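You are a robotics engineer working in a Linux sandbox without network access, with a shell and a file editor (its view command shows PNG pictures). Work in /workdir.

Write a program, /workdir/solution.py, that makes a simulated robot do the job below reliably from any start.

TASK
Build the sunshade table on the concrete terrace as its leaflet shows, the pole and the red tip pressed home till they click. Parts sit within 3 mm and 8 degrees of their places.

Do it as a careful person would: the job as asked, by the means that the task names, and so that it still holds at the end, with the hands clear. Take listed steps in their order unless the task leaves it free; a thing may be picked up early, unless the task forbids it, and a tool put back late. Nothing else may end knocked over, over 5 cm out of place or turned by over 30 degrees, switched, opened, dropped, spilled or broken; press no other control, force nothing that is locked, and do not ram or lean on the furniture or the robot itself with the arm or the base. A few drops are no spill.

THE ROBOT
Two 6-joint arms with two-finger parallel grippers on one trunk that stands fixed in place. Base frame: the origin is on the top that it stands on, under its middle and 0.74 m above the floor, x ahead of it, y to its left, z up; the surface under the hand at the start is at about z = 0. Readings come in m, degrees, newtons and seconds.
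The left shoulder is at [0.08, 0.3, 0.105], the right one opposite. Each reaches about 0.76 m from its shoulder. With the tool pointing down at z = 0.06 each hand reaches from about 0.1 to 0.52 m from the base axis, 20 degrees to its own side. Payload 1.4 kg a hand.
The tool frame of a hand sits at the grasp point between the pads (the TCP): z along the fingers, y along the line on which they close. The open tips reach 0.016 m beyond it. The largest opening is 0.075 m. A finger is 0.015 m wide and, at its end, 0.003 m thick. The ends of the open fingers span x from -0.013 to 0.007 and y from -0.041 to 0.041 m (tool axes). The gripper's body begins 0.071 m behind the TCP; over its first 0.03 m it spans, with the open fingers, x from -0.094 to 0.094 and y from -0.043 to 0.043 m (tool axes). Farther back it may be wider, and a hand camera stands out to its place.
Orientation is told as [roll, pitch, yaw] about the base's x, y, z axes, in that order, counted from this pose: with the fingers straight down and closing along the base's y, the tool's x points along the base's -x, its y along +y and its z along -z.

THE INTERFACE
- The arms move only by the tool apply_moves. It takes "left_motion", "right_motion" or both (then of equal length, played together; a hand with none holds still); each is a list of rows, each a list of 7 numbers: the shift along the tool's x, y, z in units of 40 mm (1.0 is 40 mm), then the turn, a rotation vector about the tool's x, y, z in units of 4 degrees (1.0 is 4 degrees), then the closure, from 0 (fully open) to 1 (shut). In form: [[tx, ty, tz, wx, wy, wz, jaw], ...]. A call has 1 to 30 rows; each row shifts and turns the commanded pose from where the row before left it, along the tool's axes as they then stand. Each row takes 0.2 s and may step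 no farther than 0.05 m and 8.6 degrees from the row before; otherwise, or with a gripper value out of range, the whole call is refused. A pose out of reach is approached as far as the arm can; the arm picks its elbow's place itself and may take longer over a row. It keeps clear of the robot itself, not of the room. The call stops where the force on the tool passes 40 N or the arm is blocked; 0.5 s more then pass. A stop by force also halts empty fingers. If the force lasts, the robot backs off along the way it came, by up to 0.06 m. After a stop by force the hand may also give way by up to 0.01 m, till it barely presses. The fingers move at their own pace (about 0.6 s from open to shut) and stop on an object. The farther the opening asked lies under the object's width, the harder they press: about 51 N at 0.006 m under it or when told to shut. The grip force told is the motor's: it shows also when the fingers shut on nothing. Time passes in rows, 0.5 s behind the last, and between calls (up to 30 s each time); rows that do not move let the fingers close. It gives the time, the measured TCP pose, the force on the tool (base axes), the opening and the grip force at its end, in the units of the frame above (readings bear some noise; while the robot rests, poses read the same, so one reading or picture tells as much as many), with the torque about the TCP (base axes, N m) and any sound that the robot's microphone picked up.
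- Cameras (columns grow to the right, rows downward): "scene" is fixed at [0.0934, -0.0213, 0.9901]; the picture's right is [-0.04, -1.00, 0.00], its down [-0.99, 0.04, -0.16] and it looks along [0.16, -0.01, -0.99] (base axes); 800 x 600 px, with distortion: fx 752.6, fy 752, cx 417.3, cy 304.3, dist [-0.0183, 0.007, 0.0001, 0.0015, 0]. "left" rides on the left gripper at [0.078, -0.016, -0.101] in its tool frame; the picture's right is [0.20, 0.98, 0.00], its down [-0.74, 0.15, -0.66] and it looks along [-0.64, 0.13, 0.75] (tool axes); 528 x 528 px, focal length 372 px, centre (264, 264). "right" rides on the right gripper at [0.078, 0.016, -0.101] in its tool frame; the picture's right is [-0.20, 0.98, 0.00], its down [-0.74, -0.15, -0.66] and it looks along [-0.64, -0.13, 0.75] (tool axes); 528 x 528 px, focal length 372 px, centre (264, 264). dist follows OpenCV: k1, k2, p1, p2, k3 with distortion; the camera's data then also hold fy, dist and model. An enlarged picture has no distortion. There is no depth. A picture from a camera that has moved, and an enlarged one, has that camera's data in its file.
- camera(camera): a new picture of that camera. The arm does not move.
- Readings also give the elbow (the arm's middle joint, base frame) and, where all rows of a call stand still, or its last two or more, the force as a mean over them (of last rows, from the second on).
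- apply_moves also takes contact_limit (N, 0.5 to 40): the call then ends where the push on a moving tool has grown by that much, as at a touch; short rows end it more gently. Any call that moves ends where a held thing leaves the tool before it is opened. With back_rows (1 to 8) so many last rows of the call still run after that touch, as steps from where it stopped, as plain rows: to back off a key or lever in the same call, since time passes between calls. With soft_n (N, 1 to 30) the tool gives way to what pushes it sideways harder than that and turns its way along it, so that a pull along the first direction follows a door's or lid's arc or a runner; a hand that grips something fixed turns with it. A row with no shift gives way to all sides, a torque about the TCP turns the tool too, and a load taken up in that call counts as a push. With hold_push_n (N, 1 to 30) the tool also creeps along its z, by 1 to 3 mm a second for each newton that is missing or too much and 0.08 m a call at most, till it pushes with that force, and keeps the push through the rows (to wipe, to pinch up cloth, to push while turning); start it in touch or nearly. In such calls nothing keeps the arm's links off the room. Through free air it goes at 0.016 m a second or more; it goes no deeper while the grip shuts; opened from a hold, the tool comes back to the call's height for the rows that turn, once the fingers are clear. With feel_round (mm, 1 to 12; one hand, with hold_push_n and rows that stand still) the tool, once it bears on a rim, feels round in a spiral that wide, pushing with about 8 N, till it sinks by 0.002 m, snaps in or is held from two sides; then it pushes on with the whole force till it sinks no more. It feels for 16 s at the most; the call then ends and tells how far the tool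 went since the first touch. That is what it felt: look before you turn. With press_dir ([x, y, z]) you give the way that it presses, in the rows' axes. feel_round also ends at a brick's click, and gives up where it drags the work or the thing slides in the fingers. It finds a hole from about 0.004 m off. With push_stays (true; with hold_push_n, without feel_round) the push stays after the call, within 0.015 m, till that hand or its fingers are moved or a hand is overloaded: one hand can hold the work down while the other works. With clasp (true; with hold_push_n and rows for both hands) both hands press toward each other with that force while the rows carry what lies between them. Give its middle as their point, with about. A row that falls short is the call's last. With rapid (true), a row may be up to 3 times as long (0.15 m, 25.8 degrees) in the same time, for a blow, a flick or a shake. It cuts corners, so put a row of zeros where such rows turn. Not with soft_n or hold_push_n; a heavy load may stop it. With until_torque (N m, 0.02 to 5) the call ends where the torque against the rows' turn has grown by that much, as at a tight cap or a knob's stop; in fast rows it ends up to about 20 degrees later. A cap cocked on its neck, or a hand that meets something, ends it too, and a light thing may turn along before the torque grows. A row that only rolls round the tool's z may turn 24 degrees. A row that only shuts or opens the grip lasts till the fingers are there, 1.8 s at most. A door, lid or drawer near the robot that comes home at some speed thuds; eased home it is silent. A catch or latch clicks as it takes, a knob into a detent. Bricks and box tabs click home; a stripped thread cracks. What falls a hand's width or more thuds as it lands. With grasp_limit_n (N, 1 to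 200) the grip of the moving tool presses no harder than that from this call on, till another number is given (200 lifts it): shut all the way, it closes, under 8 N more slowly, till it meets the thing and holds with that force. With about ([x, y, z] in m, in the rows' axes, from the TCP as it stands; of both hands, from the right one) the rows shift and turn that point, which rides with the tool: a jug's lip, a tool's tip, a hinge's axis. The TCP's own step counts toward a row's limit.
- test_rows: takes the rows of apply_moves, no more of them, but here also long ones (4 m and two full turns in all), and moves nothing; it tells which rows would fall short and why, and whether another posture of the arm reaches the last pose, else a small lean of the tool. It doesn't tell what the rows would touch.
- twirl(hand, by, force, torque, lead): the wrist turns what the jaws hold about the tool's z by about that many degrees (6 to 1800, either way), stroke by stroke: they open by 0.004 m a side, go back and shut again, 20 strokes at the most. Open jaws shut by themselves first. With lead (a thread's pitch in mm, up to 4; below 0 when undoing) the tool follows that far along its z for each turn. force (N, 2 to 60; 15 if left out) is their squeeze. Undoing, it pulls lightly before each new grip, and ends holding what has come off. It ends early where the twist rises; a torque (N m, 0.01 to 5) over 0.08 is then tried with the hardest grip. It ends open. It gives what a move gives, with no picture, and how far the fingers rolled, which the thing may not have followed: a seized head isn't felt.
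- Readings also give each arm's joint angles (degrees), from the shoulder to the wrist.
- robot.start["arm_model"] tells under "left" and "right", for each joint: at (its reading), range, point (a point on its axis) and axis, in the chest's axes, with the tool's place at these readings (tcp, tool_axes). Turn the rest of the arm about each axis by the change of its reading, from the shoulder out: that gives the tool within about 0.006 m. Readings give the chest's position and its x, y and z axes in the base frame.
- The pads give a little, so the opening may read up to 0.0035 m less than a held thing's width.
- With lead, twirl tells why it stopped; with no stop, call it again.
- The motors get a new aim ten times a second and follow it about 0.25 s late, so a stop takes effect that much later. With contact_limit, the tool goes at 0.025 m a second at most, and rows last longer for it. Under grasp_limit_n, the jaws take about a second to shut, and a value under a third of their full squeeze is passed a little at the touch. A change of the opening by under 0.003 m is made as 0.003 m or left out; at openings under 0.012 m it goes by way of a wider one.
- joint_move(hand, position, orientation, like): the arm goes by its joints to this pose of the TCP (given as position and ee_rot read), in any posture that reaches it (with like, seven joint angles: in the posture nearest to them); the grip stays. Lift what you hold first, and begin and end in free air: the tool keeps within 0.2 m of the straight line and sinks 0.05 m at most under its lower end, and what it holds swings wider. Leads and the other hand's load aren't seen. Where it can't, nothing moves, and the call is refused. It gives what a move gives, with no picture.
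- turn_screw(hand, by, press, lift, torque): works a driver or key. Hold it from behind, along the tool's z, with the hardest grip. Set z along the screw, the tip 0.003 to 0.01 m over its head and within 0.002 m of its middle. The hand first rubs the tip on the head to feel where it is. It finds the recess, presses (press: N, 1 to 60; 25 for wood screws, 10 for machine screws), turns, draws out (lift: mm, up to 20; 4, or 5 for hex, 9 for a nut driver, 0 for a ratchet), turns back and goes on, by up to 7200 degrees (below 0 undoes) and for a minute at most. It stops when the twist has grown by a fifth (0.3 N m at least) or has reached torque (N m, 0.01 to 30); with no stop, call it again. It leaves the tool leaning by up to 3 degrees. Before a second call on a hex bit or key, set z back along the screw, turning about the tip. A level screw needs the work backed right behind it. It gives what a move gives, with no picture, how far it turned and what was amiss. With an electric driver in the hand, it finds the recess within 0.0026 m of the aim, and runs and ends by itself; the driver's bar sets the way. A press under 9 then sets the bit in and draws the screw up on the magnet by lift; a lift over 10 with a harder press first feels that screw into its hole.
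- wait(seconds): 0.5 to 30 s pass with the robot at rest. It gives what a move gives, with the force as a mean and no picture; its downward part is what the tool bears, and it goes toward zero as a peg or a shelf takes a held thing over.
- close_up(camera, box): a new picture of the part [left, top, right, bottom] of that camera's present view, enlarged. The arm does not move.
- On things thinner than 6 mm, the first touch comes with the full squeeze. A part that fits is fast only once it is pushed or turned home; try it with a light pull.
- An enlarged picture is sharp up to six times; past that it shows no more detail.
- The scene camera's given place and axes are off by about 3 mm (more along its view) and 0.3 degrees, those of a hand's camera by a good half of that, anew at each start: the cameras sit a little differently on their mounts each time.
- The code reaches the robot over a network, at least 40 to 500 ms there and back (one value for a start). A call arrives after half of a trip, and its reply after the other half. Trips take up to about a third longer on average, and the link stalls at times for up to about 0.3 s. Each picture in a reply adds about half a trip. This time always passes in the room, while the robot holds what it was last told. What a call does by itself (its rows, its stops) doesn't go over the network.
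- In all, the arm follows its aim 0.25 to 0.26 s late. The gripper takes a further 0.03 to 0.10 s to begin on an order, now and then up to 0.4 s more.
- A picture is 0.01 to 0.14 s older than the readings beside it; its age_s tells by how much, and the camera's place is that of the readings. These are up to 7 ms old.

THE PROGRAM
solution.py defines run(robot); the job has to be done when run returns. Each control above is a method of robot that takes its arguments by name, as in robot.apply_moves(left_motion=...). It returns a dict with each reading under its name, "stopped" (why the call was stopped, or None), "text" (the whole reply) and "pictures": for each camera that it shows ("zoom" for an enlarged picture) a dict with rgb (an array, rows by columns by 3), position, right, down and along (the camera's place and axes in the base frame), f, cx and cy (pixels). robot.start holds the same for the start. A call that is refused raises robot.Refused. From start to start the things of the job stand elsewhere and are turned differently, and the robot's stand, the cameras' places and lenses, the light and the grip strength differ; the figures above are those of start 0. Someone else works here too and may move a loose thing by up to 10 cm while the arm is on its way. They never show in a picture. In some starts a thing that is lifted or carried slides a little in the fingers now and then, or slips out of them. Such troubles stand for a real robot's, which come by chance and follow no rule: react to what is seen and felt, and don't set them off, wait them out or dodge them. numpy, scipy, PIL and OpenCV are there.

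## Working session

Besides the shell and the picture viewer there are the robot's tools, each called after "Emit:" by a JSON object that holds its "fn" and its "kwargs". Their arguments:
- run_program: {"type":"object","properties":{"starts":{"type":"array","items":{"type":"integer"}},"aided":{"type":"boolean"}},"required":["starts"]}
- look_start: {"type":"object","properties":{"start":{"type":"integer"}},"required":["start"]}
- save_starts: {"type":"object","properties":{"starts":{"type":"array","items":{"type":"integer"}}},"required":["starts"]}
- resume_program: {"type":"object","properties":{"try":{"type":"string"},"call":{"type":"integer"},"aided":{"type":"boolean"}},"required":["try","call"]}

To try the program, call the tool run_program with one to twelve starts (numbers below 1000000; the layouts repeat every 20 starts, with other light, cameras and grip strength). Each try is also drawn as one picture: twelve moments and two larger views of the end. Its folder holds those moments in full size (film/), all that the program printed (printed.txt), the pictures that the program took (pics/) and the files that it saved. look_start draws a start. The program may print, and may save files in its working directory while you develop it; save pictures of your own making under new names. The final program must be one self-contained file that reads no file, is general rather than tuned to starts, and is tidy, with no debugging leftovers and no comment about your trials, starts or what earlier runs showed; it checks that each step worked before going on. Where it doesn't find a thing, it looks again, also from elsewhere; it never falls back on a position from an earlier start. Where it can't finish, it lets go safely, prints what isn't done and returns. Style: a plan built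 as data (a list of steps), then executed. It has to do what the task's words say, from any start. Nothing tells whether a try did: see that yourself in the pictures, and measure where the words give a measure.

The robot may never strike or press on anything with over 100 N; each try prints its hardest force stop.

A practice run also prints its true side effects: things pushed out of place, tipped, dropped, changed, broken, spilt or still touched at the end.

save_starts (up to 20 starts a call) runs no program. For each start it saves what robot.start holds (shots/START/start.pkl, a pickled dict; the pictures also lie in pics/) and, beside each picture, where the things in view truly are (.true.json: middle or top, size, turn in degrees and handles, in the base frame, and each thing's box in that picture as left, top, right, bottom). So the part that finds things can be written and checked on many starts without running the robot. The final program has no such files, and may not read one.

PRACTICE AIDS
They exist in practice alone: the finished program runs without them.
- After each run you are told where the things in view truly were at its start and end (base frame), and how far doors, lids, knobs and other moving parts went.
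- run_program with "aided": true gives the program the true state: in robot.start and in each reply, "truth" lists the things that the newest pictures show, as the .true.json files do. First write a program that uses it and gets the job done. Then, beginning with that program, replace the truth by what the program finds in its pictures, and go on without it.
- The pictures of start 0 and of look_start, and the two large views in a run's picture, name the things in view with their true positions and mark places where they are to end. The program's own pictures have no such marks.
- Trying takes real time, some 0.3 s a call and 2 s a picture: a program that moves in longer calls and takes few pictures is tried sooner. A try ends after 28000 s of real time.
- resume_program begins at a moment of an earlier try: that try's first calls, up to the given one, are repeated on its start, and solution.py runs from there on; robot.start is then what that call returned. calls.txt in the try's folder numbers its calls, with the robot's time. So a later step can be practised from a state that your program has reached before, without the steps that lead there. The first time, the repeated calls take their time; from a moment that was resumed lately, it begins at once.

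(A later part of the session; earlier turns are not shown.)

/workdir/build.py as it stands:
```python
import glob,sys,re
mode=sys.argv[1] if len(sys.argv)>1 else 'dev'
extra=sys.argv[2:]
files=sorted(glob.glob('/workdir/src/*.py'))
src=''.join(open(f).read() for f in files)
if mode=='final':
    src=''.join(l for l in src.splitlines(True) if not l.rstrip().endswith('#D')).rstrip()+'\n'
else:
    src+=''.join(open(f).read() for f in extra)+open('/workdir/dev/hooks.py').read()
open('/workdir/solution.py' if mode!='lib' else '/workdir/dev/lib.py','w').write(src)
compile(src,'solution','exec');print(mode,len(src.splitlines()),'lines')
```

```bash
cd /workdir && cat src/70_grasp.py src/75_sight.py
```

```text
# ---------------------------------------------------------------- choosing grasps
# A grasp is the tool's pose in the part's frame.  A round part looks the same after a turn about its axis,
# so a grasp stands for all its turns, and the turn is chosen anew for picking up and for putting down.

TILTS = np.arange(-180, 180, 7.5) * DEG
DROPS = np.array([60, 45, 32, 22, 14, 7, 0]) * MM
HOVER = 12 * MM
PRESS_LEVER = 140 * MM
SPREADS = np.array([20, 11, 6]) * MM
CARES = 1, 0.5, 0.15
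Grasps = namedtuple('Grasps', 'poses cost')
Pick = namedtuple('Pick', 'cost part arm part_pose tool spread stop', defaults=(None,) * 6)


def grasps_of(kind):
    """All grasps at which only the pads meet the part."""
    hold, tilt, turns = combine(range(len(kind.holds)), TILTS, np.arange(0, kind.period, 10) * DEG)
    height, depth = np.array(kind.holds)[hold].T * MM
    poses = shift(z=height) @ spin(turns) @ pose(about(1, np.pi - tilt)) @ shift(z=-depth)
    body, gaps = Thing('part', kind.shape, np.eye(4)), []
    for grasp in poses:
        finger = FINGER + [0, grip_width(kind.shape, grasp) / 2 + 2.5 * MM, 0, 0]
        balls = np.vstack([PALM, finger, finger * [1, -1, 1, 1]])
        gaps.append(body.gap(carry(grasp, balls[:, :3])[None], balls[:, 3], NIMBLE[-len(balls):])[0])
    keep = np.array(gaps) > 5 * MM
    return Grasps(poses[keep], 0.8 * hold[keep] + (8 * MM / np.array(gaps)[keep]) ** 2)


def grip_width(shape, grasp):
    """A shape's width where the fingers meet it."""
    return shape.width((grasp @ PADS)[..., 2, 3].clip(2 * MM, shape.height - 2 * MM))


def leverage(arm, q):
    """The lever on the soft wrist joints of a push straight down."""
    frames = arm.frames(q)
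    return norm(frames[-1][..., :2, 3] - frames[2][..., :2, 3])


class Planner:
    """Finds the hand and the grasp that bring a part from where it is to where it should be.

    whim is how much chance has a say, so that another attempt goes another way.
    care is the share of the usual margins that is kept; it is less where nothing else will do.
    """

    def __init__(self, bench):
        self.bench, self.room, self.whim, self.care = bench, bench.room, 0, 1
        self.grasps = {part: grasps_of(part.kind) for part in self.room.parts}

    def headroom(self, part, frame, tool):
        """How far a tool has to rise to have its fingers clear of a part at a pose, and the part off the pole."""
        rise = np.maximum(carry(frame, part.shape.skin)[:, 2].max() - tool[..., 2, 3] + 28 * MM, 30 * MM)
        threaded = part.kind is not POLE and norm((frame - self.bench.terrace.pose)[:2, 3]) < 6 * MM
        return np.maximum(rise, POLE_TOP + HOVER - frame[2, 3]) if threaded else rise

    def turned(self, part, frame, grasps):
        return frame @ spin(np.arange(0, 360, part.kind.period) * DEG) @ grasps[:, None]

    def strain(self, arm, part, frame, tools, rises, spread):
        """The cost of each tool pose at each rise over a part at a pose; infinite from where it can't be reached.

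        spread is how much wider than the part the fingers have to open.
        """
        cost = np.full((len(rises), *tools.shape[:2]), np.inf)
        care = self.care
        live = (care * abs(tools[..., 2, 1]) < 0.2) & (tools[..., 2, 2] < 0.35)
        widths = np.round(grip_width(part.shape, inverse(frame) @ tools), 3)
        close = [thing for thing in self.room.things() if thing.name in SURFACES or thing in self.bench.built()]
        for level, rise in enumerate(rises):
            q = arm.solve(shift(z=rise) @ tools)
            live &= arm.chain.usable(q, care) & (q[..., 2] > (12 + 20 * care) * DEG)
            for width in np.unique(widths[live]):
                these = live & (widths == width)
                gap = self.room.gap(arm, q[these], min(width + spread, JAW), np.zeros((0, 3)), [part], close)
                live[these] = gap > care * 5 * MM
                cost[level][these] = (10 * MM / gap.clip(1 * MM)) ** 2
            awkward = (q[..., 4] / (45 * DEG)) ** 2 + (8 * DEG / arm.chain.slack(q).clip(DEG)) ** 2
            awkward += sum(20 * np.exp(-(norm((q - stop) * LEVER) / 0.07) ** 2) for stop in arm.stops)
            cost[level] = np.where(live, cost[level] + awkward, np.inf)
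        return np.maximum.accumulate(cost)

    def hidden(self, part, frame, eyes):
        """For each of some eyes, whether another part hides the middle of a part at a pose."""
        middle = Thing(part.name, part.shape, frame).middle
        near = [other for other in self.room.parts if other is not part and other.pose is not None
                and 0 < other.gap(middle[None, None], 0, limit=0.15)[0] < 0.15]
        return np.any([other.hides(middle, eyes) for other in near], 0)

    def on_table(self, arm, part, frame, grasps, spread=SPREADS[0], press=False):
        """For each grasp: the cost and the tool's pose at its best turn, with the part at rest at a pose."""
        tools = self.turned(part, frame, grasps)
        rise = self.headroom(part, frame, tools)
        short = (1 - self.care) * 2.5 * MM  # at a pinch, the fingers may come to rest on something just before the end
        cost = self.strain(arm, part, frame, tools, [rise, rise / 2, short], spread)[-1]
        live = np.isfinite(cost)
        cost[live] += 8 * self.hidden(part, frame, (shift(z=rise) @ tools @ arm.mount)[live][:, :3, 3])
        if press:
            cost += (leverage(arm, arm.solve(tools)) / (20 * MM)) ** 2
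        else:
            cost += (np.arccos(np.clip(-tools[..., 2, 2], -1, 1)) / (40 * DEG)) ** 2
        return cost.min(1), tools[range(len(tools)), cost.argmin(1)]

    def on_seat(self, arm, part, step, grasps):
        """For each grasp: the cost, and the tool's pose where it lets the part go at or over its seat."""
        seat = self.bench.terrace.pose @ seat_of(step)
        tools = self.turned(part, seat, grasps)
        travel = (step.mouth - step.seat[1]) * MM
        drops = DROPS[DROPS < travel - 10 * MM] if step.on_pole and not step.press else np.zeros(1)
        rises = [self.headroom(part, seat, tools), *np.arange(travel, drops[0], -25 * MM), *drops]
        cost = self.strain(arm, part, seat, tools, rises, 12 * MM)[-len(drops):] + drops[:, None, None] / (12 * MM)
        if step.press:
            cost += (leverage(arm, arm.solve(tools)) / (30 * MM)) ** 2
        if step.on_pole and part.shape.radius < 30 * MM:  # the hand's camera should see the pole beside the part
            cost += 4 * (unit(carry(grasps, arm.mount[None, :3, 3]))[..., 2] > 0.85)
        cost = cost.swapaxes(0, 1).reshape(len(grasps), -1)
        drop, turns = np.unravel_index(cost.argmin(1), (len(drops), tools.shape[1]))
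        return cost.min(1), shift(z=drops[drop]) @ tools[range(len(tools)), turns]

    def pick(self, part, frame, afterwards, spreads=SPREADS, press=False):
        """The best way to pick a part up at a pose, given each arm's cost of what follows with each grasp."""
        grasps, best = self.grasps[part], Pick(np.inf)
        ends = part.ends(frame) if part.kind.two_way else [frame]
        for narrow, spread in enumerate(spreads):
            for end in ends if best.cost > 4 * narrow + 2 else ():
                for arm, later in afterwards.items():
                    keep = np.isfinite(later)
                    if keep.any():
                        cost, tools = self.on_table(arm, part, end, grasps.poses[keep], spread, press)
                        cost += later[keep] + grasps.cost[keep] + 4 * narrow
                        cost += self.whim * (self.room.random.random(len(cost)) + self.room.random.random())
                        if cost.min() < best.cost:
                            best = Pick(cost.min(), part, arm, end, tools[cost.argmin()], spread)
        return best

    def free_places(self, part):
        """Places on the table or the board at which a part may be left: first the near, the roomy and the even."""
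        spots = np.transpose(combine(np.arange(0.2, 0.5, 0.02), np.arange(-0.36, 0.37, 0.02), 0.0))
        room = np.hypot(part.shape.radius, part.shape.height / 2) + 8 * MM
        rim = room * about(2, np.arange(8) * np.pi / 4)[:, :, 0]
        levels = np.array([[self.bench.ground(spot + to) for to in rim] for spot in spots])
        spots[:, 2] = levels.max(1)
        gaps = np.min([thing.gap(spots[:, None] + 5 * MM * EZ, room) for thing in self.room.things()
                       if thing is not part and thing.name not in ('table', 'board')], 0)
        order = np.argsort(norm(spots - part.middle) - 4 * gaps.clip(0, 45 * MM) + 100 * np.ptp(levels, axis=1))
        chosen = []
        for i in order[gaps[order] > 5 * MM]:
            if all(norm(spots[i] - spot) > 0.09 for spot in chosen):
                chosen.append(spots[i])
        return pose(place=np.array(chosen).reshape(-1, 3))

    def put_aside(self, part, leans):
        """Poses with some tilts at which a part touches down on a free place nearby."""
        frames = part.resting(leans)
        return [frame for place in self.free_places(part)[:4]
                for frame in place @ frames[::1 + len(frames) // 14]]

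    def stopovers(self, part):
        """Poses at which a part may be laid down for a while; for the pole, in the first attempts, its stand too."""
        if part.kind is POLE:
            return self.put_aside(part, [90]) + [self.bench.held_by_board(POLE)] * (self.whim < 4)
        return self.put_aside(part, [lean for lean in part.kind.leans if lean < 180])

    def drop_off(self, arm, wanted):
        """A pose for the held part and the lift over it at which to let go: as wanted, else at rest, else aslant."""
        part, grasp = arm.held, inverse(arm.in_hand)[None]
        aslant = [self.put_aside(part, [lean]) for lean in ((65, 40, 0) if part.kind is POLE else (25, 50))]
        for frames in [] if wanted is None else [wanted], self.stopovers(part), *aslant:
            for lift, self.care in zip(shift(z=np.array([0, 2, 5, 12, 30]) * MM), (0.4, 0.3, 0.2, 0.1, 0.1)):
                options = [self.on_table(arm, part, lift @ frame, grasp, SPREADS[1]) for frame in frames]
                cost, tools = min(options, key=lambda option: option[0][0], default=([np.inf], None))
                if np.isfinite(cost[0]):
                    return inverse(lift) @ tools[0] @ arm.in_hand, lift
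        raise Trouble('there is no room to put the %s down' % part.name)

    def release(self, arm, step):
        """The pose at or over its seat at which the held part is to be let go."""
        for self.care in 0.4, 0.05:
            cost, tools = self.on_seat(arm, arm.held, step, inverse(arm.in_hand)[None])
            if np.isfinite(cost[0]):
                return tools[0] @ arm.in_hand
        raise Trouble('the %s sits badly in the fingers' % arm.held.name)

    def plan_press(self, part):
        """The pick of a part in its seat from which a hand can push best."""
        anyhow = {arm: np.zeros(len(self.grasps[part].poses)) for arm in self.room.arms}
        for self.care in CARES:
            best = self.pick(part, part.pose, anyhow, press=True)
            if best.arm:
                return best
        raise Trouble('no hand reaches the %s from above' % part.name)

    def plan(self, parts, step):
        """The best pick of one of some parts for a step."""
        for self.care in CARES:
            best = min((self.way_for(part, step) for part in parts), key=lambda pick: pick.cost)
            if best.arm:
                return best
        for part in parts:
            part.lose()
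        raise Trouble('no grasp reaches the %s' % step.kind.name)

    def way_for(self, part, step):
        """The best pick of a part; its stop, if it has one, is a pose to lay the part down at on the way."""
        grasps = self.grasps[part].poses
        seating = {arm: self.on_seat(arm, part, step, grasps)[0] for arm in self.room.arms}
        best = self.pick(part, part.pose, seating)
        log('plan', part.name, best.arm and best.arm.hand, '%.1f' % best.cost)  #D
        for frame in self.stopovers(part) if best.cost > 12 else ():
            onward = 4 + self.pick(part, frame, seating, SPREADS[:1]).cost
            if onward < best.cost - 1:
                first = self.pick(part, part.pose, {arm: onward + self.on_table(arm, part, frame, grasps)[0]
                                                    for arm in self.room.arms})
                if first.cost < best.cost:
                    best = first._replace(stop=frame)
                    log('  via', frame[:3, 3] / MM, frame[:3, 2], first.arm.hand, '%.1f, onward %.1f' % (first.cost, onward))  #D
            if best.cost < 12:
                break
        return best


def seat_of(step):
    return shift(0, *np.array(step.seat) * MM) @ spin(-90 * DEG)


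# ---------------------------------------------------------------- looking closely

# Ever larger slips in the fingers: step of the swing in degrees, spans of the slide in mm, and how unlikely it is.
SLIPS = (0, (4, 1, 0), 0), (1.5, (6, 1, 0), 0.1), (4, (12, 1, 9), 0.13), (9, (18, 1, 18), 0.16)


def plane_lattice(view, step, reach):
    return lattice(step, (reach, reach, 0), view.pose[:3, :3])


def swung(frame, pads, step):
    """A held part's pose, swung between the pads by up to eight steps either way."""
    return pads @ pose(about(1, np.unique(np.arange(-8, 9) * step))) @ inverse(pads) @ frame


def upright(off):
    """Whether a pose in a seat's frame stands on the seat's axis."""
    return norm(off[:2, 3]) < 2.5 * MM and norm(off[:2, 2]) < 6 * DEG


def misturn(off, kind):
    return abs(wrap(heading(off[:, 0]), kind.period * DEG)) if kind.pointed else 0.0


def seated(off, kind):
    return upright(off) and abs(off[2, 3]) < 2.5 * MM and misturn(off, kind) < 5.5 * DEG


class Gauge:
    """Measures parts with the hands' cameras: in the fingers, and against their seats."""

    def __init__(self, bench, finder):
        self.bench, self.room, self.finder = bench, bench.room, finder

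    def before_grip(self, arm, part):
        """Fits a part that lies under the open hand; tells whether it is still about where it was."""
        view = arm.look(part.middle, part.size + 45 * MM)
        centre = pose(place=part.middle)
        swings = np.arange(-12, 13, 3) * DEG if part.pose[2, 2] < 0.7 or part.kind.pointed else np.zeros(1)
        self.finder.refine(view, part, centre @ spin(swings) @ inverse(centre) @ part.pose, 10 * MM)
        if abs(part.lowest() - self.bench.ground(part.middle)) < 2.5 * MM:
            self.finder.prop_up(view, part)
        snap('before ' + part.name, [view], [part], self.room.blockers(), (part.middle, 0.5 * part.size + 0.015))  #D
        log('  relook', (part.middle - centre[:3, 3]) / MM)  #D
        return self.finder.borne_out([view], part, 0.45)

    def in_fingers(self, arm):
        """Fits the held part in its hand's picture with the least slip that explains it, and gives that view."""
        part, fits = arm.held, []
        view, blockers = arm.look(part.middle, part.size + 50 * MM), self.finder.others(part)
        pads, expected = arm.tool @ PADS, part.pose
        before = arm.in_hand  #D
        aside = unit(np.cross(pads[:3, 1], pads[:3, 3] - view.eye))
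        axes = np.c_[aside, pads[:3, 1], np.cross(aside, pads[:3, 1])]
        for swing, spans, handicap in SLIPS:
            shifts = lattice(1 * MM, np.array(spans) * MM, axes)
            part.pose = search([view], [part], swung(expected, pads, swing * DEG), shifts, blockers)[0][1]
            plays = [play([part], pads, (2, 1, 2), (1, 0.4 + swing, 1)), *part.leeway(0, 0)]
            fit([view], [part], plays, self.room.blockers())
            slide = norm((inverse(pads) @ part.pose @ inverse(expected) @ pads)[:3, 3])
            deeper = self.finder.sunk(part, part.pose) - self.finder.sunk(part, expected)
            doubt = min(max(slide - 6 * MM, 0) / (100 * MM) + max(deeper, 0) / (8 * MM), 0.25)
            fits.append((self.finder.borne_out([view], part, 0.45) - handicap - doubt, part.pose))
            if fits[-1][0] > 0.72:
                break
        merit, part.pose = max(fits, key=lambda entry: entry[0])
        snap('held ' + part.name, [view], [part], self.room.blockers(), (part.middle, 0.5 * part.size + 0.015))  #D
        if merit <= 0:
            part.pose = expected
            raise Trouble('the %s is not seen in the fingers' % part.name)
        arm.hold(part)
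        d = inverse(PADS) @ arm.in_hand @ inverse(before) @ PADS  #D
        log('  in hand', d[:3, 3] / MM, turn_of(d[:3, :3]) / DEG, 'width %.1f' % (arm.width / MM))  #D
        return view

    def landmarks(self, step):
        """What a step's part is lined up with: the terrace and its stools, or the pole and what sits high on it."""
        if not step.on_pole:
            return [self.bench.terrace, *self.bench.built()]
        return [part for part in self.bench.built() if part.seat[2, 3] + part.shape.height > POLE_TOP - 50 * MM]

    def register(self, view, marks, riders=(), reach=9 * MM):
        """Shifts a view, and things that ride with its camera, till it shows landmarks in their places."""
        blockers = [thing for thing in self.room.blockers() if thing not in marks]
        if sum(len(view.outline(mark, blockers + marks)[0]) for mark in marks) < 30:
            return False
        shifts = plane_lattice(view, 0.6 * MM, reach)
        found = search([view], marks, [marks[0].pose], shifts, blockers, (reach / (20 * MM)) ** 2)[0][1]
        for item in view, *riders:
            item.pose = marks[0].pose @ inverse(found) @ item.pose
        return True

    def outlooks(self, arm, point, subjects, partner=None):
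        """Postures in which the arm's camera sees things round a point from the side: angles, bearings, merits."""
        q, cameras = self.room.outlooks(arm, point, (0.18, 0.45), 20 * MM, partner)
        rays = cameras[:, :3, 3] - point
        rise = unit(rays)[:, 2]
        merit = np.clip(1.25 - 1.3 * abs(rise - (0.2 if point[2] > 0.1 else 0.45)), 0, 1) * (1.2 - norm(rays))
        for thing in subjects:
            marks = carry(thing.pose, thing.shape.fixed_edges[:, :3] if thing.name in SURFACES else thing.shape.skin)
            marks = marks[np.argsort(norm(marks - point))[:max(100, len(marks) // 3)]]
            marks = marks[::1 + len(marks) // 25]
            blockers = [b for b in self.room.things() if b is not thing and b.gap(point[None, None], 0, limit=1) < 0.2]
            for i in np.flatnonzero(merit > 0.3):
                hidden = [b.hides(cameras[i, :3, 3], marks) for b in blockers + [self.room.other(arm).body()]]
                merit[i] *= np.sqrt(1 - np.any(hidden, 0).mean())
        return q, heading(rays), merit * (merit > 0.3)

    def line_up(self, arm, step, path):
        """Measures the held part against its seat from two sides; path is what the arm will pass through."""
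        part, helper, marks = arm.held, self.room.other(arm), self.landmarks(step)
        landmark = marks[0]
        mouth = (self.bench.terrace.pose @ shift(0, step.seat[0] * MM, POLE_TOP if step.on_pole else DECK))[:3, 3]
        centre, span = mouth + 15 * MM * EZ, max(2 * part.shape.radius + 40 * MM, 90 * MM if step.on_pole else 130 * MM)
        own = self.in_fingers(arm)
        views, good = [own], []
        if self.register(own, marks, [part], 4.5 * MM):
            arm.trust(own)
        q, bearings, merit = self.outlooks(helper, mouth, [part, landmark], path)
        for least_sine in 0.62, 0.54, 0.46, 0.1:
            taken = [heading(view.eye - mouth) for view in good or views[:self.shows(own, landmark)]]
            if not merit.any():
                break
            sides = abs(np.sin(bearings[:, None] - (np.array(taken) if taken else bearings))) * (1 if taken else merit)
            best = np.argmax(merit * (0.05 + np.minimum(sides.max(1), 0.9)))
            self.room.travel(helper, q[best])
            merit = merit * np.where(abs(wrap(bearings - bearings[best])) < 8 * DEG, 0.5, 1)
            view = helper.look(centre, span)
            self.register(view, marks)
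            if self.reconcile(arm, [*views, view], marks, pose(place=mouth)):
                views.append(view)
                helper.trust(view)
            good = [view for view in views if self.shows(view, landmark) and self.shows(view, part)]
            ways = np.array([heading(view.eye - mouth) for view in good])
            snap('line ' + part.name, views, [part, *marks], self.room.blockers(), (centre, span / 2))  #D
            log('  line up', (part.pose[:3, 3] - mouth) / MM, 'tilt', part.pose[:2, 2] / DEG, 'drift', (carry(arm.drift, mouth[None])[0] - mouth) / MM, 'ways', ways / DEG, [[round(100 * support([v], t, self.room.blockers())[0]) for t in (part, landmark)] for v in views])  #D
            if len(good) > 1 and abs(np.sin(ways[:, None] - ways)).max() > least_sine:
                return
        raise Trouble('the %s and its seat are not seen from two sides' % part.name)

    def reconcile(self, arm, views, marks, pivot):
        """Fits hand and held part to their own view and the other hand's; tells whether the last shows the part."""
        part, own, items = arm.held, views[0], [arm.held, *views, *marks]

        def adopt(poses):
            for item, frame in zip(items, poses):
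                item.pose = frame
            arm.trust(own)
            arm.hold(part)

        before = [item.pose for item in items]
        outcomes = [(0, before)]
        for frame in self.locate(arm, views[-1]):
            pads = arm.tool @ PADS
            adopt([frame, pose(place=(frame @ inverse(part.pose) @ pads - pads)[:3, 3]) @ own.pose])
            self.register(own, [part, *marks], reach=6 * MM)
            plays = [play([part], arm.tool @ PADS, 1, 1.5), play([own, part], pivot, 3, 0.4)]
            plays += [play([view], pivot, 2, 0.3) for view in views[1:]]
            plays += [loose for mark in marks[1:] for loose in mark.leeway(0.3, 1)]
            fit(views, [part, *marks], plays, self.room.blockers())
            adopt([item.pose for item in items])
            shown = sum(self.shows(view, thing) for view in views for thing in (part, marks[0]))
            outcomes.append((shown * self.shows(views[-1], part), [item.pose for item in items]))
            adopt(before)
        log('  outcomes', [(merit, poses[0][:2, 2] / DEG) for merit, poses in outcomes[1:]])  #D
        shown, poses = max(outcomes, key=lambda outcome: outcome[0])
        adopt(poses)
        return shown > 0

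    def locate(self, arm, view):
        """Where the other hand's view has the held part: swung between the pads if that fits better, and not swung."""
        part = arm.held
        step = 1.5 * MM / part.size
        found = search([view], [part], swung(part.pose, arm.tool @ PADS, step), plane_lattice(view, 0.6 * MM, 10 * MM),
                       self.finder.others(part))
        scores, frames = map(np.array, zip(*found))
        steps = norm(frames[:, :3, 2] - part.pose[:3, 2]) / step
        return frames[list(dict.fromkeys([np.argmax(scores - 0.003 * steps), np.argmin(steps)]))]

    def shows(self, view, thing):
        edges, _, seen = support([view], thing, self.room.blockers())
        return bool(edges > 0.5 and edges * seen > 11)

    def measure(self, arm, part, step, rises):
        """Fits a part near its present pose in one picture; gives its pose in its seat's frame, or None."""
        low = carry(part.pose, np.array([[0, 0, min(part.shape.height / 2, 30 * MM)]]))[0]
        view = arm.look(low, max(2 * part.shape.radius + 40 * MM, 130 * MM))
        marks = [self.bench.terrace, *self.bench.built()]
        self.register(view, self.landmarks(step) if low[2] > 0.09 else marks)
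        swings = np.arange(-20, 20, 2.5) * DEG if part.kind.pointed else np.zeros(1)
        aside = unit(np.cross(view.eye - low, EZ))
        shifts = lattice(0.6 * MM, (4 * MM, 0, rises), np.c_[aside, np.cross(EZ, aside), EZ])
        fits = []
        for tilts, handicap in ((), 0), ((4, 8, 12), 0.1):
            frames = part.rockings(part.pose[:3, 3], tilts) if tilts else part.pose @ spin(swings)
            part.pose = search([view], [part], frames, shifts, self.finder.others(part))[0][1]
            plays = [*part.leeway((0.7, 0.7, 3), 1.5), play([view], pose(place=low), 1.5, 0.3)]
            fit([view], [part, *marks], plays, self.room.blockers())
            fits.append((self.finder.borne_out([view], part, 0.55) - handicap, part.pose))
            if fits[-1][0] > 0.7:
                break
        merit, part.pose = max(fits, key=lambda entry: entry[0])
        snap('measure ' + part.name, [view], [part, *marks], self.room.blockers(), (low, 0.065))  #D
        off = inverse(self.bench.terrace.pose @ seat_of(step)) @ part.pose
        log('  measured', off[:3, 3] / MM, 'tilt', off[:2, 2] / DEG, 'turn %.1f' % (wrap(heading(off[:, 0]), part.kind.period * DEG) / DEG))  #D
        return off if merit > 0 else None

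    def check_entry(self, arm, step):
        """Makes sure that the held part has entered its seat: by the other hand's camera, or else by its own."""
        part = arm.held
        off = self.measure(self.room.other(arm), part, step, 10 * MM)
        part.pose = arm.tool @ arm.in_hand
        if off is None:
            self.in_fingers(arm)
            off = inverse(self.bench.terrace.pose @ seat_of(step)) @ part.pose
            log('  by own camera', off[:3, 3] / MM)  #D
        if off[2, 3] > (step.mouth - step.seat[1] - 2) * MM or norm(off[:2, 3]) > 2.5 * MM:
            raise Trouble('the %s has not found its way in' % part.name)

    def turned_canopies(self):
        """The canopies on the pole that the scene camera shows turned out of their places, from below."""
        turned = []
        for step, part in zip(PLAN, self.bench.built()):
            if part.kind.pointed:
                view, expected = self.bench.look(part.middle, part.size), part.pose
                self.finder.refine(view, part, expected @ spin(np.arange(-20, 20, 2) * DEG), 4 * MM)
                off = inverse(self.bench.terrace.pose @ seat_of(step)) @ part.pose
                snap('review ' + part.name, [view], [part], self.room.blockers())  #D
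                log('  review', part.name, off[:3, 3] / MM, 'turn %.1f' % (misturn(off, part.kind) / DEG))  #D
                if self.finder.borne_out([view], part, 0.6) and misturn(off, part.kind) > 6 * DEG:
                    turned.append(part)
                else:
                    part.pose = expected
        return turned

    def inspect(self, part, step):
        """Looks at a part that was let go at its seat, from up to three sides; gives what measure gives."""
        guess, point = part.pose, carry(part.pose, np.array([[0, 0, min(part.shape.height / 2, 30 * MM)]]))[0]
        sides = [(merit, arm, q, bearing) for arm in self.room.arms
                 for q, bearing, merit in zip(*self.outlooks(arm, point, [part]))]
        for _ in range(3):
            sides = [side for side in sides if side[0] and self.room.gap(side[1], side[2][None])[0] > 18 * MM]
            if sides:
                _, arm, q, bearing = max(sides, key=lambda side: side[0] - 0.3 * norm((side[2] - side[1].q) * LEVER))
                self.room.travel(arm, q)
                off = self.measure(arm, part, step, 15 * MM)
                if off is not None:
                    return off
                part.pose, sides = guess, [side for side in sides if abs(wrap(side[3] - bearing)) > 25 * DEG]
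        return None
```

```bash
cd /workdir && cat src/80_build.py; cat dev/snapshot.py dev/t33.py dev/drop2.py; cat dev/hooks.py
```

```text
# ---------------------------------------------------------------- building

ATTEMPTS = 8


class Builder:
    """Carries out the steps of the plan."""

    def __init__(self, robot):
        self.bench = Bench(robot)
        self.room, self.finder, self.planner = self.bench.room, Finder(self.bench), Planner(self.bench)
        self.gauge = Gauge(self.bench, self.finder)
        self.misses, self.placed = 0, None

    def holder(self):
        return next((arm for arm in self.room.arms if arm.held), None)

    def clear_off(self, arm):
        """Rises straight up till the hand and what it holds are clear of everything."""
        tools = shift(z=np.arange(0, 170, 6) * MM) @ arm.tool
        q = arm.solve(tools)
        reachable = np.logical_and.accumulate(arm.chain.slack(q) > 1 * DEG)
        best = np.argmax(np.minimum(self.room.gap(arm, q), 12 * MM) + reachable)
        if not best:
            return
        if arm.held:
            left = arm.glide(tools[best], arm.in_hand[:3, 3], 1.2 * MM, 10 * MM, wriggles=3)
        else:
            left = arm.glide(tools[best], across=2.5 * MM, step=15 * MM)
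        if left > 6 * MM:
            raise Trouble('the %s hand does not come free' % arm.hand)

    def grip(self, pick):
        """Takes hold of a part, after a last look at it."""
        arm, part = pick.arm, pick.part
        part.pose = pick.part_pose
        grasp = inverse(part.pose) @ pick.tool
        width, rise = grip_width(part.shape, grasp), self.planner.headroom(part, part.pose, pick.tool)
        self.bench.rest(self.room.other(arm))
        arm.open(width + max(pick.spread, SPREADS[0]))
        self.room.travel(arm, arm.solve(shift(z=rise) @ pick.tool))
        if not self.gauge.before_grip(arm, part):
            part.pose = pick.part_pose
            if part is not self.placed and part.seat is None:
                part.lose()
            raise Trouble('the %s is no longer where it was' % part.name)
        if pick.spread < SPREADS[0]:
            arm.open(width + pick.spread)
        goal = part.pose @ grasp
        lowest = (carry(goal, FINGER[:, :3])[:, 2] - FINGER[:, 3]).min() - self.bench.ground(part.middle)
        goal = shift(z=max(0, 0.8 * MM - lowest)) @ goal
        across = min(1.5 * MM, pick.spread / 6)
        arm.settle(shift(z=arm.tool[2, 3] - goal[2, 3]) @ goal, across=across)
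        left = arm.glide(goal, across=across, step=12 * MM)
        if left > 4 * MM:
            raise Trouble('the hand does not get down to the %s' % part.name)
        with suppress(Trouble):
            arm.shut(part.kind.squeeze)
        log('  gripped', arm.hand, 'width %.1f of %.1f' % (arm.width / MM, width / MM), 'left %.1f' % (left / MM))  #D
        if not 0.85 * width - 2.5 * MM < arm.width < width + 3 * MM:
            arm.open(width + pick.spread)
            raise Trouble('the fingers did not close on the %s' % part.name)
        off_centre = (inverse(arm.tool) @ part.pose @ shift(z=grasp[2, 3]))[1, 3]
        part.pose = pose(place=-off_centre * arm.tool[:3, 1]) @ part.pose
        arm.hold(part)

    def let_go(self, arm, frame):
        """Opens the fingers, wider where there is room high on the pole, and draws back from a part left at a pose."""
        part = arm.held
        arm.relax(TOUCH / 2 if part.clicked else -TOUCH * (part.kind is TIP))
        arm.open(arm.width + (26 if frame[2, 3] > 80 * MM else 13) * MM)
        part.pose = frame
        self.clear_off(arm)

    def lay_down(self, arm, wanted=None):
        """Puts the held part down: at the pose wanted if it can, else wherever it goes best."""
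        part = arm.held
        frame, lift = self.planner.drop_off(arm, wanted)
        self.room.travel(arm, arm.solve(shift(z=30 * MM) @ lift @ frame @ inverse(arm.in_hand)))
        with suppress(Trouble):
            self.gauge.in_fingers(arm)
        goal, foot = lift @ frame @ inverse(arm.in_hand), arm.in_hand[:3, 3]
        slotted = part.kind is POLE and norm((frame - self.bench.held_by_board(POLE))[:3, 3]) < 1 * MM
        arm.settle(shift(z=20 * MM) @ goal, foot)
        left = arm.glide(shift(z=-2 * MM) @ goal, foot, (2 - slotted) * MM, 4 * MM, wriggles=slotted)
        if slotted and left > 8 * MM:
            raise Trouble('the pole does not go back into its stand')
        self.let_go(arm, frame)

    def take(self, pick):
        """Picks a part up, and lays it down again if the pick is to that end."""
        self.misses = 0
        self.grip(pick)
        self.clear_off(pick.arm)
        self.gauge.in_fingers(pick.arm)
        if pick.stop is not None:
            self.lay_down(pick.arm, pick.stop)

    def fetch(self, step):
        """Gets a step's part into a hand in such a way that it can be built in."""
        for _ in range(4):
            self.take(self.planner.plan(self.finder.survey(step.kind), step))
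            if self.holder():
                return
        raise Trouble('the %s does not come to lie as it should' % step.kind.name)

    def insert(self, arm, step):
        """Lines the held part up with its seat and lowers it."""
        part, helper = arm.held, self.room.other(arm)
        frame = self.planner.release(arm, step)
        hover = (POLE_TOP if step.on_pole else DECK) + HOVER

        def tool_for(height):
            return shift(z=height - frame[2, 3]) @ frame @ inverse(arm.in_hand)

        self.bench.rest(helper)
        self.room.travel(arm, arm.solve(tool_for(hover)))
        arm.settle(tool_for(hover), arm.in_hand[:3, 3])
        heights = hover + 25 * MM, hover, (hover + frame[2, 3]) / 2, frame[2, 3]
        self.gauge.line_up(arm, step, [arm.solve(tool_for(height)) for height in heights])
        entry = (arm.in_hand @ shift(z=hover - HOVER - step.mouth * MM))[:3, 3]
        arm.settle(tool_for(hover), entry, 1 * MM, 0.7 * DEG)
        arm.glide(tool_for(step.mouth * MM + 5 * MM), entry, 1 * MM, 5 * MM)
        lead = min(7, 0.6 * (step.mouth - step.seat[1])) * MM
        arm.glide(tool_for(step.mouth * MM - lead), entry, 0.6 * MM, 2 * MM, wriggles=1 if step.press else 2)
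        log('  entered, left %.1f' % (-arm.miss(tool_for(step.mouth * MM - lead), entry)[0][2] / MM))  #D
        self.gauge.check_entry(arm, step)
        if step.press and leverage(arm, arm.q) < PRESS_LEVER:
            self.press(arm, step.press)
        else:
            line = shift(*-arm.miss(tool_for(frame[2, 3]), entry)[0][:2])
            stride = (6 if step.on_pole else 2) * MM
            arm.glide(line @ tool_for(frame[2, 3]), entry, 0.8 * MM, stride, wriggles=0 if step.press else 3)
        log('  lowered, left %.1f' % (-arm.miss(tool_for(frame[2, 3]), entry)[0][2] / MM), 'drop %.0f' % (frame[2, 3] / MM - step.seat[1]), 'lever %.0f' % (leverage(arm, arm.q) / MM))  #D
        if step.on_pole and not step.press and part.pose[2, 3] > POLE_TOP - 10 * MM:
            raise Trouble('the %s does not go down the pole' % part.name)
        self.placed = part
        self.let_go(arm, shift(z=step.seat[1] * MM - frame[2, 3]) @ frame)

    def press(self, arm, most):
        arm.shut(200)
        arm.held.clicked = arm.press(arm.in_hand[:3, 3], most)

    def press_from_above(self, part, step):
        """Takes a part that stands loose in its seat with the hand that can push best, and presses it."""
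        self.bench.rest()
        pick = self.planner.plan_press(part)
        self.grip(pick)
        log('  lever %.0f' % (leverage(pick.arm, pick.arm.q) / MM))  #D
        self.press(pick.arm, 39)
        self.let_go(pick.arm, self.bench.terrace.pose @ seat_of(step))

    def check(self, part, step):
        """Sees to it that a part let go at its seat sits there, pressed home if need be; then it counts as built."""
        off = np.eye(4) if part.clicked else self.gauge.inspect(part, step)
        if off is None:
            expected = part.pose
            part.lose()
            try:
                self.finder.survey(part.kind)
            finally:
                self.placed, part.pose = (part, expected) if part.pose is None else (None, part.pose)
            raise Trouble('the %s is not seen at its seat' % part.name)
        if step.press and not part.clicked and upright(off):
            self.press_from_above(part, step)
            if not part.clicked:
                raise Trouble('the %s has not clicked' % part.name)
        self.placed = None
        if not part.clicked and not seated(off, part.kind):
            self.take(self.planner.plan([part], step))
            raise Trouble('the %s did not sit as it should' % part.name)
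        true_seat(part)  #D
        part.seat = seat_of(step) @ spin(heading(off[:, 0]))
        part.pose = self.bench.terrace.pose @ part.seat

    def turn_true(self, part):
        """Turns a canopy on the pole by its hub, back to its place."""
        pick, seat = self.planner.plan_press(part), self.bench.terrace.pose @ part.seat
        arm = pick.arm
        self.grip(pick)
        angle = wrap(heading(seat[:, 0]) - heading(part.pose[:, 0]), part.kind.period * DEG)
        arm.relax(TOUCH / 2)
        arm.nudge(np.zeros(3), angle * EZ, arm.in_hand[:3, 3])
        log('  turning by %.1f' % (angle / DEG), 'got %.1f' % (wrap(heading(seat[:, 0]) - heading(part.pose[:, 0]), part.kind.period * DEG) / DEG))  #D
        self.let_go(arm, seat)

    def review(self):
        """Sees to a canopy that has been turned since it was built in; a canopy over it has to come off first."""
        self.bench.rest()
        top = self.bench.built()[-1:]
        for part in self.gauge.turned_canopies()[-1:]:
            if part.kind is LARGE_CANOPY and top[0].kind is SMALL_CANOPY:
                top[0].seat = None
                self.take(self.planner.plan(top, PLAN[-2]))
                if self.holder():
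                    self.lay_down(self.holder())
            else:
                self.turn_true(part)
            raise Trouble('the %s had been turned' % part.name)

    def attempt(self, step):
        """Carries a step on from where it stands; after two misses with one grasp, the part is taken anew."""
        arm = self.holder()
        if arm and (self.misses > 1 or arm.held.kind is not step.kind):
            self.lay_down(arm)
        elif arm:
            self.bench.rest()
            self.bench.follow_terrace()
        if not self.holder() and not self.placed:
            self.review()
            self.fetch(step)
        if self.holder():
            self.misses += 1
            self.insert(self.holder(), step)
        self.check(self.placed, step)

    def free_hand(self, arm, step):
        """Gets a hand into free air after a trouble; a part that has clicked or is stuck is left where it is."""
        part = arm.held
        if part and part.seat is not None:
            return self.let_go(arm, part.pose)
        with suppress(Trouble):
            arm.send([arm.aim] * 3)
            if part and arm.width < 0.5 * grip_width(part.shape, inverse(arm.in_hand)):
                part.lose()
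                arm.open(20 * MM)
            elif part and arm.clicked:
                part.clicked, self.placed = True, part
            if not arm.held or part is not self.placed:
                return self.clear_off(arm)
        if not arm.held:
            arm.open(arm.width + 8 * MM)
            return self.clear_off(arm)
        off = inverse(self.bench.terrace.pose @ seat_of(step)) @ part.pose
        entered = norm(off[:2, 3]) < 8 * MM and off[2, 3] < (step.mouth - step.seat[1]) * MM
        if entered or part is self.placed or part.lowest() < self.bench.ground(part.middle) + 15 * MM:
            self.placed = part if entered else self.placed
            self.let_go(arm, part.pose)

    def to_do(self):
        return PLAN[len(self.bench.built()):]

    def build(self):
        """Carries out the steps of the plan in their order, with several attempts at each, and reviews the work."""
        attempts = Counter()
        while True:
            step = (self.to_do() or PLAN[-1:])[0]
            if attempts[step.name] == ATTEMPTS:
                return
            self.planner.whim = attempts[step.name]
            attempts[step.name] += 1
            try:
                log('=====', step.name)  #D
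                if not self.to_do():
                    return self.review()
                self.attempt(step)
            except (Trouble, ValueError) as trouble:
                print('%s: %s' % (step.name, trouble))
                log('TROUBLE', trouble if isinstance(trouble, Trouble) else traceback.format_exc())  #D
                for arm in self.room.arms:
                    with suppress(Trouble):
                        self.free_hand(arm, step)

    def finish(self):
        """Puts down what a hand still holds, takes both hands away from the work and tells what isn't done."""
        arm, turned = self.holder(), []
        with suppress(Exception):
            if arm:
                self.lay_down(arm)
        with suppress(Exception):
            self.bench.rest()
            turned = self.gauge.turned_canopies()
        faults = [step.name for step in self.to_do()] + ['turning the %s true' % part.name for part in turned]
        print('Not done: ' + '; '.join(faults) if faults else 'The sunshade table is built.')


def run(robot):
    builder = Builder(robot)
    try:
        builder.bench.prepare()
        builder.build()
    except Exception as trouble:
        print('Cannot go on:', trouble)
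        log(traceback.format_exc())  #D
    builder.finish()
"""snapshot.py RUN...: replays a try with its own source and pickles the builder at chosen moments into RUN/state/"""
import sys,os,pickle,importlib.util,io
sys.path.insert(0,'/workdir/dev')
from replay import *
def constants(m):
    c={}
    for k,v in vars(m).items():
        if k.isupper() and isinstance(v,(m.Box,m.Lathe,m.Kind)): c[k]=v
        if isinstance(v,m.Kind): c[k+'.shape']=v.shape
    for i,s in enumerate(m.PLAN): c['PLAN%d'%i]=s
    return c
def dump(m,obj,path):
    ids={id(v):k for k,v in constants(m).items()}
    class P(pickle.Pickler):
        def persistent_id(s,o):
            if isinstance(o,m.Recorder): return 'robot'
            if isinstance(o,type) and o.__module__==m.__name__: return 'class '+o.__name__
            if isinstance(o,m.View): o.maps={}
            return ids.get(id(o))
    with open(path,'wb') as f: P(f,2).dump(obj)
def restore(m,path,robot):
    c=constants(m)
    class U(pickle.Unpickler):
        def persistent_load(s,k): return robot if k=='robot' else getattr(m,k[6:]) if k.startswith('class ') else c[k]
    out=U(open(path,'rb')).load();b=out[0].bench
    for p in b.room.parts: p.last_foot=getattr(p,'last_foot',np.zeros(3))
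    b.room.haunts=getattr(b.room,"haunts",{});b.stand=[t for t in b.room.fixed if t.name=="stand"][0]
    return out
if __name__=='__main__':
  for run in sys.argv[1:]:
    spec=importlib.util.spec_from_file_location('old',run+'/solution.py');m=importlib.util.module_from_spec(spec);sys.modules['old']=m;spec.loader.exec_module(m)
    m.log=m.trace=m.snap=lambda *a:None;m.DEV['out']='/tmp';os.makedirs(run+'/state',exist_ok=True);B=[]
    def hook(cls,name):
        f=getattr(cls,name)
        def g(self,*a):
            if name=='attempt': B[:]=[self]
            scene=B[0].bench.scene;tone=scene.tone;rgb=scene.rgb;scene.tone=scene.rgb=None
            dump(m,(B[0],a),'%s/state/%04d_%s.pkl'%(run,len(m.DEV['calls']),name));scene.tone,scene.rgb=tone,rgb
            return f(self,*a)
        setattr(cls,name,g)
    hook(m.Builder,'attempt');hook(m.Builder,'insert');hook(m.Gauge,'in_fingers');hook(m.Gauge,'line_up');hook(m.Gauge,'measure');hook(m.Gauge,'before_grip')
    try: m.plain_run(m.Recorder(Replay(run,int(os.environ.get("STOP",0)) or None)))
    except End as e: print(e)
    print(run,len(m.DEV['calls']),flush=True)
"""survey on snapshots: close-ups are the recorded ones that cover the point, else cut from the whole picture"""
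import sys,glob,os,time;sys.path.insert(0,'dev')
import lib,snapshot
from lib import *
from replay import *
DEV['out']='view'
if not os.environ.get('SNAP'): lib.snap=lambda *a:None
def job(run,f,rp):
    i=int(os.path.basename(f)[:4]);b,_=snapshot.restore(lib,f,rp)
    j=next(k for k in range(i,len(rp.calls)) if rp.calls[k][0]=='camera' and rp.calls[k][1]['camera']=='scene')
    for k in range(i,j):
        if rp.calls[k][0]=='apply_moves':
            for a in b.room.arms: a.drift=np.eye(4);a.note(tool_reading(rp.calls[k][2],a.hand))
    DEV['calls'][:]=[(0,0,{})]*j+[rp.calls[j]];DEV['ter']=None
    zooms=[];k=j+1
    while rp.calls[k][0]=='close_up': zooms.append(rp.calls[k]);k+=1
    whole=decode(rp.calls[j][2])['pictures']['scene']
    def photo(robot,camera,w,point,span):
        if point is None: return whole
        px=w.pixels(point);half=max(w.size[0]/12,.5*span*w.focal/norm(point-w.eye))
        for z in zooms:
            l,t,r,bo=z[1]['box']
            if abs(px-[(l+r)/2,(t+bo)/2]).max()<.3*half and .7<(bo-t)/2/half<1.5: return decode(z[2])['pictures']['zoom']
        v=View(whole,w.pose);s=300/half;o=px-[half*4/3,half];print('      (cut)')
        return dict(rgb=cv2.warpAffine(v.rgb,np.array([[s,0,-o[0]*s],[0,s,-o[1]*s]]),(800,600),flags=cv2.INTER_CUBIC),f=v.focal*s,cx=(v.centre[0]-o[0])*s+.5,cy=(v.centre[1]-o[1])*s+.5)
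    lib.photograph=photo
    for p in b.finder.loose():
        if os.environ.get('LOSE','-') in p.name: p.pose=None
    t=time.time();print('==',run,i);b.finder.sweep(b.bench);print('%.0f s'%(time.time()-t))
for run in sys.argv[1:]:
    run,_,at=run.partition(':');rp=Replay(run)
    job(run,sorted(glob.glob(run+'/state/*%s_attempt.pkl'%at))[0],rp)


# practice only: lets some parts go once, somewhere on their way to the seat, to exercise the recovery
_insert = Builder.insert
def _dropping_insert(self, arm, step):
    done = DEV.setdefault('dropped', set())
    rng = DEV.setdefault('rng', np.random.default_rng(int(abs(self.bench.terrace.pose[0, 3]) * 1e7)))
    if step.name in done: return _insert(self, arm, step)
    done.add(step.name)
    if rng.random() > (0.25 if step.kind is STOOL else 0.5): return _insert(self, arm, step)
    frame = self.planner.release(arm, step)
    hover = (POLE_TOP if step.on_pole else DECK) + HOVER
    self.bench.rest(self.room.other(arm))
    route = self.room.route(arm, arm.solve(shift(z=hover - frame[2, 3]) @ frame @ inverse(arm.in_hand)), 18 * MM)
    lengths = np.r_[0, np.cumsum(norm(np.diff(route, axis=0) * LEVER))]
    at = rng.uniform(0.1, 0.9) * lengths[-1]
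    q = np.array([np.interp(at, lengths, j) for j in np.transpose(route)])
    arm.follow([r for r, l in zip(route, lengths) if l < at] + [q])
    log('DROP', arm.held.name, (inverse(self.bench.terrace.pose) @ arm.held.pose)[:3, 3] / MM)
    arm.closure = np.clip(1 - (arm.width + 8 * MM) / JAW, 0, 1)
    with suppress(Trouble): arm.send([arm.aim] * 4)
    arm.closure = 1.0
    with suppress(Trouble): arm.send([arm.aim])
    raise Trouble('let go on purpose')
Builder.insert = _dropping_insert

# ---------------------------------------------------------------- development hooks
import pickle, time, os, traceback
np.set_printoptions(precision=1, suppress=True, linewidth=220)
DEV = dict(calls=[], snaps=0, t0=time.time(), out='.')
def log(*a):
    with open(DEV['out'] + '/log.txt', 'a') as f: print('[%d %.0fs]' % (len(DEV['calls']), time.process_time()), *a, file=f)
    if DEV['out'] != '.': print('[%d]' % len(DEV['calls']), *a)
def overlay(v, things, blockers, crop=None, size=420):
    o = np.zeros(2); w, h = v.size; k = 1
    if crop is not None:
        c = v.pixels(crop[0]); r = crop[1] * v.focal / norm(crop[0] - v.eye); k = size / (2 * r); o = c - r; w = h = size
    im = cv2.warpAffine(v.rgb[..., ::-1].copy(), np.array([[k, 0, -o[0] * k], [0, k, -o[1] * k]]), (int(w), int(h)), flags=cv2.INTER_CUBIC)
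    for i, t in enumerate(things):
        for u in (v.pixels(v.outline(t, blockers)[0]) - o) * k:
            cv2.circle(im, tuple(int(x) for x in np.round(u * 16)), 8, ((0, 255, 0), (255, 255, 0), (255, 0, 255))[min(i, 2)], -1, cv2.LINE_AA, 4)
    return im
def snap(tag, views, things, blockers, crop=None):
    ims = [overlay(v, things, blockers, crop) for v in views]; h = max(i.shape[0] for i in ims)
    os.makedirs(DEV['out'] + '/snap', exist_ok=True)
    cv2.imwrite('%s/snap/%04d_%s.jpg' % (DEV['out'], len(DEV['calls']), tag.replace(' ', '_')), np.hstack([np.pad(i, ((0, h - i.shape[0]), (0, 0), (0, 0))) for i in ims]), [1, 92])
class Recorder:
    def __init__(s, robot):
        s.robot, s.start, s.Refused = robot, robot.start, robot.Refused
    def __getattr__(s, name):
        def call(**k):
            r = getattr(s.robot, name)(**k)
            keep = dict(r)
            keep['pictures'] = {c: dict(p, rgb=cv2.imencode('.png', np.asarray(p['rgb']))[1]) for c, p in r.get('pictures', {}).items()}
            if DEV['out'] == '.':
                with open('rec.pkl', 'ab') as f: pickle.dump((name, k, keep), f)
            DEV['calls'].append((name, k, dict(keep, pictures={})))
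            for t in r.get('truth') or []:
                if t['name'] in ('concrete terrace',): DEV['ter'] = t
            return r
        return call
plain_run = run
def run(robot):
    rec = Recorder(robot); pickle.dump(robot.start, open('rec.pkl', 'wb')); cv2.setNumThreads(1)
    try: plain_run(rec)
    except Exception: print(traceback.format_exc()[-900:]); log(traceback.format_exc())
TRACE = []
def trace(*a):
    with open(DEV['out'] + '/trace.txt', 'a') as f: print('[%d]' % len(DEV['calls']), *a, file=f)
def heard(reply):
    extra = [l for l in reply['text'].splitlines() if not l.startswith(('t:', 'left_', 'right_', 'chest', 'stops so far')) and 'joints allow' not in l]
    if extra or reply['stopped']: log('TEXT', extra, reply['stopped'])
TRUE_NAMES = {'stool': 'toy stool', 'short blue sleeve': 'short paper sleeve', 'long pink sleeve': 'long paper sleeve', 'red tip': 'sunshade tip'}
def compare(bench, part):
    if part.pose is None: return log('  MISSING', part.name)
    rel = carry(inverse(bench.terrace.pose), part.middle[None])[0] / MM
    tr = DEV['calls'][-1][2].get('truth') if DEV['calls'] else None
    DEV['ter'] = ([t for t in tr or [] if t['name'] == 'concrete terrace'] or [DEV.get('ter')])[0]
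    c = [t for t in tr or [] if t['name'] == TRUE_NAMES.get(part.name, part.name)]
    msg = ''
    if c and DEV['ter']:
        off = np.r_[bench.terrace.pose[:2, 3] - DEV['ter']['centre'][:2], 0]
        t = min(c, key=lambda t: norm(t['centre'] + off - part.middle)); msg = 'err %s true tilt %s' % ((part.middle - t['centre'] - off) / MM, t['tilt'])
    log('  at', part.name, rel, 'tilt %.1f' % (np.arccos(np.clip(part.pose[2, 2], -1, 1)) / DEG), msg)
def true_seat(part):
    c = [t for t in DEV['calls'][-1][2].get('truth') or [] if t['name'] == TRUE_NAMES.get(part.name, part.name)]
    if c and DEV.get('ter'):
        t = min(c, key=lambda t: norm(t['centre'] - part.middle))
        log('  TRUE', part.name, (np.array(t['centre']) - np.r_[DEV['ter']['centre'][:2], 0]) / MM, {k: t[k] for k in t if k in ('tilt', 'turn', 'yaw')}, 'terrace', np.array(DEV['ter']['centre']) / MM, {k: DEV['ter'][k] for k in DEV['ter'] if k in ('tilt', 'turn', 'yaw')})
```

```bash
cd /workdir && python3 build.py final && python3 dev/lint.py; wc solution.py; awk 'length>120' solution.py | head; cat /tmp/snap.txt; ls runs/032_start*/state | head -50
```

```text
final 2192 lines
unused top ['run']
unused attrs set()
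unused local edges {'eye'}
blank runs []
  2192  14059 113148 solution.py
runs/032_start0/state:
0076_attempt.pkl
0089_before_grip.pkl
0099_in_fingers.pkl
0100_insert.pkl
0102_in_fingers.pkl
0102_line_up.pkl
0134_measure.pkl
0149_measure.pkl
0151_attempt.pkl
0158_before_grip.pkl
0175_in_fingers.pkl
0177_insert.pkl
0183_attempt.pkl
0189_before_grip.pkl
0197_in_fingers.pkl
0198_insert.pkl
0200_in_fingers.pkl
0200_line_up.pkl
0247_measure.pkl
0263_measure.pkl
0265_attempt.pkl
0272_before_grip.pkl

runs/032_start2/state:
0083_attempt.pkl
0096_before_grip.pkl
0111_in_fingers.pkl
0112_insert.pkl
0114_in_fingers.pkl
0114_line_up.pkl
0135_measure.pkl
0148_measure.pkl
0149_attempt.pkl
0157_before_grip.pkl
0170_in_fingers.pkl
0171_insert.pkl
0173_in_fingers.pkl
0173_line_up.pkl
```

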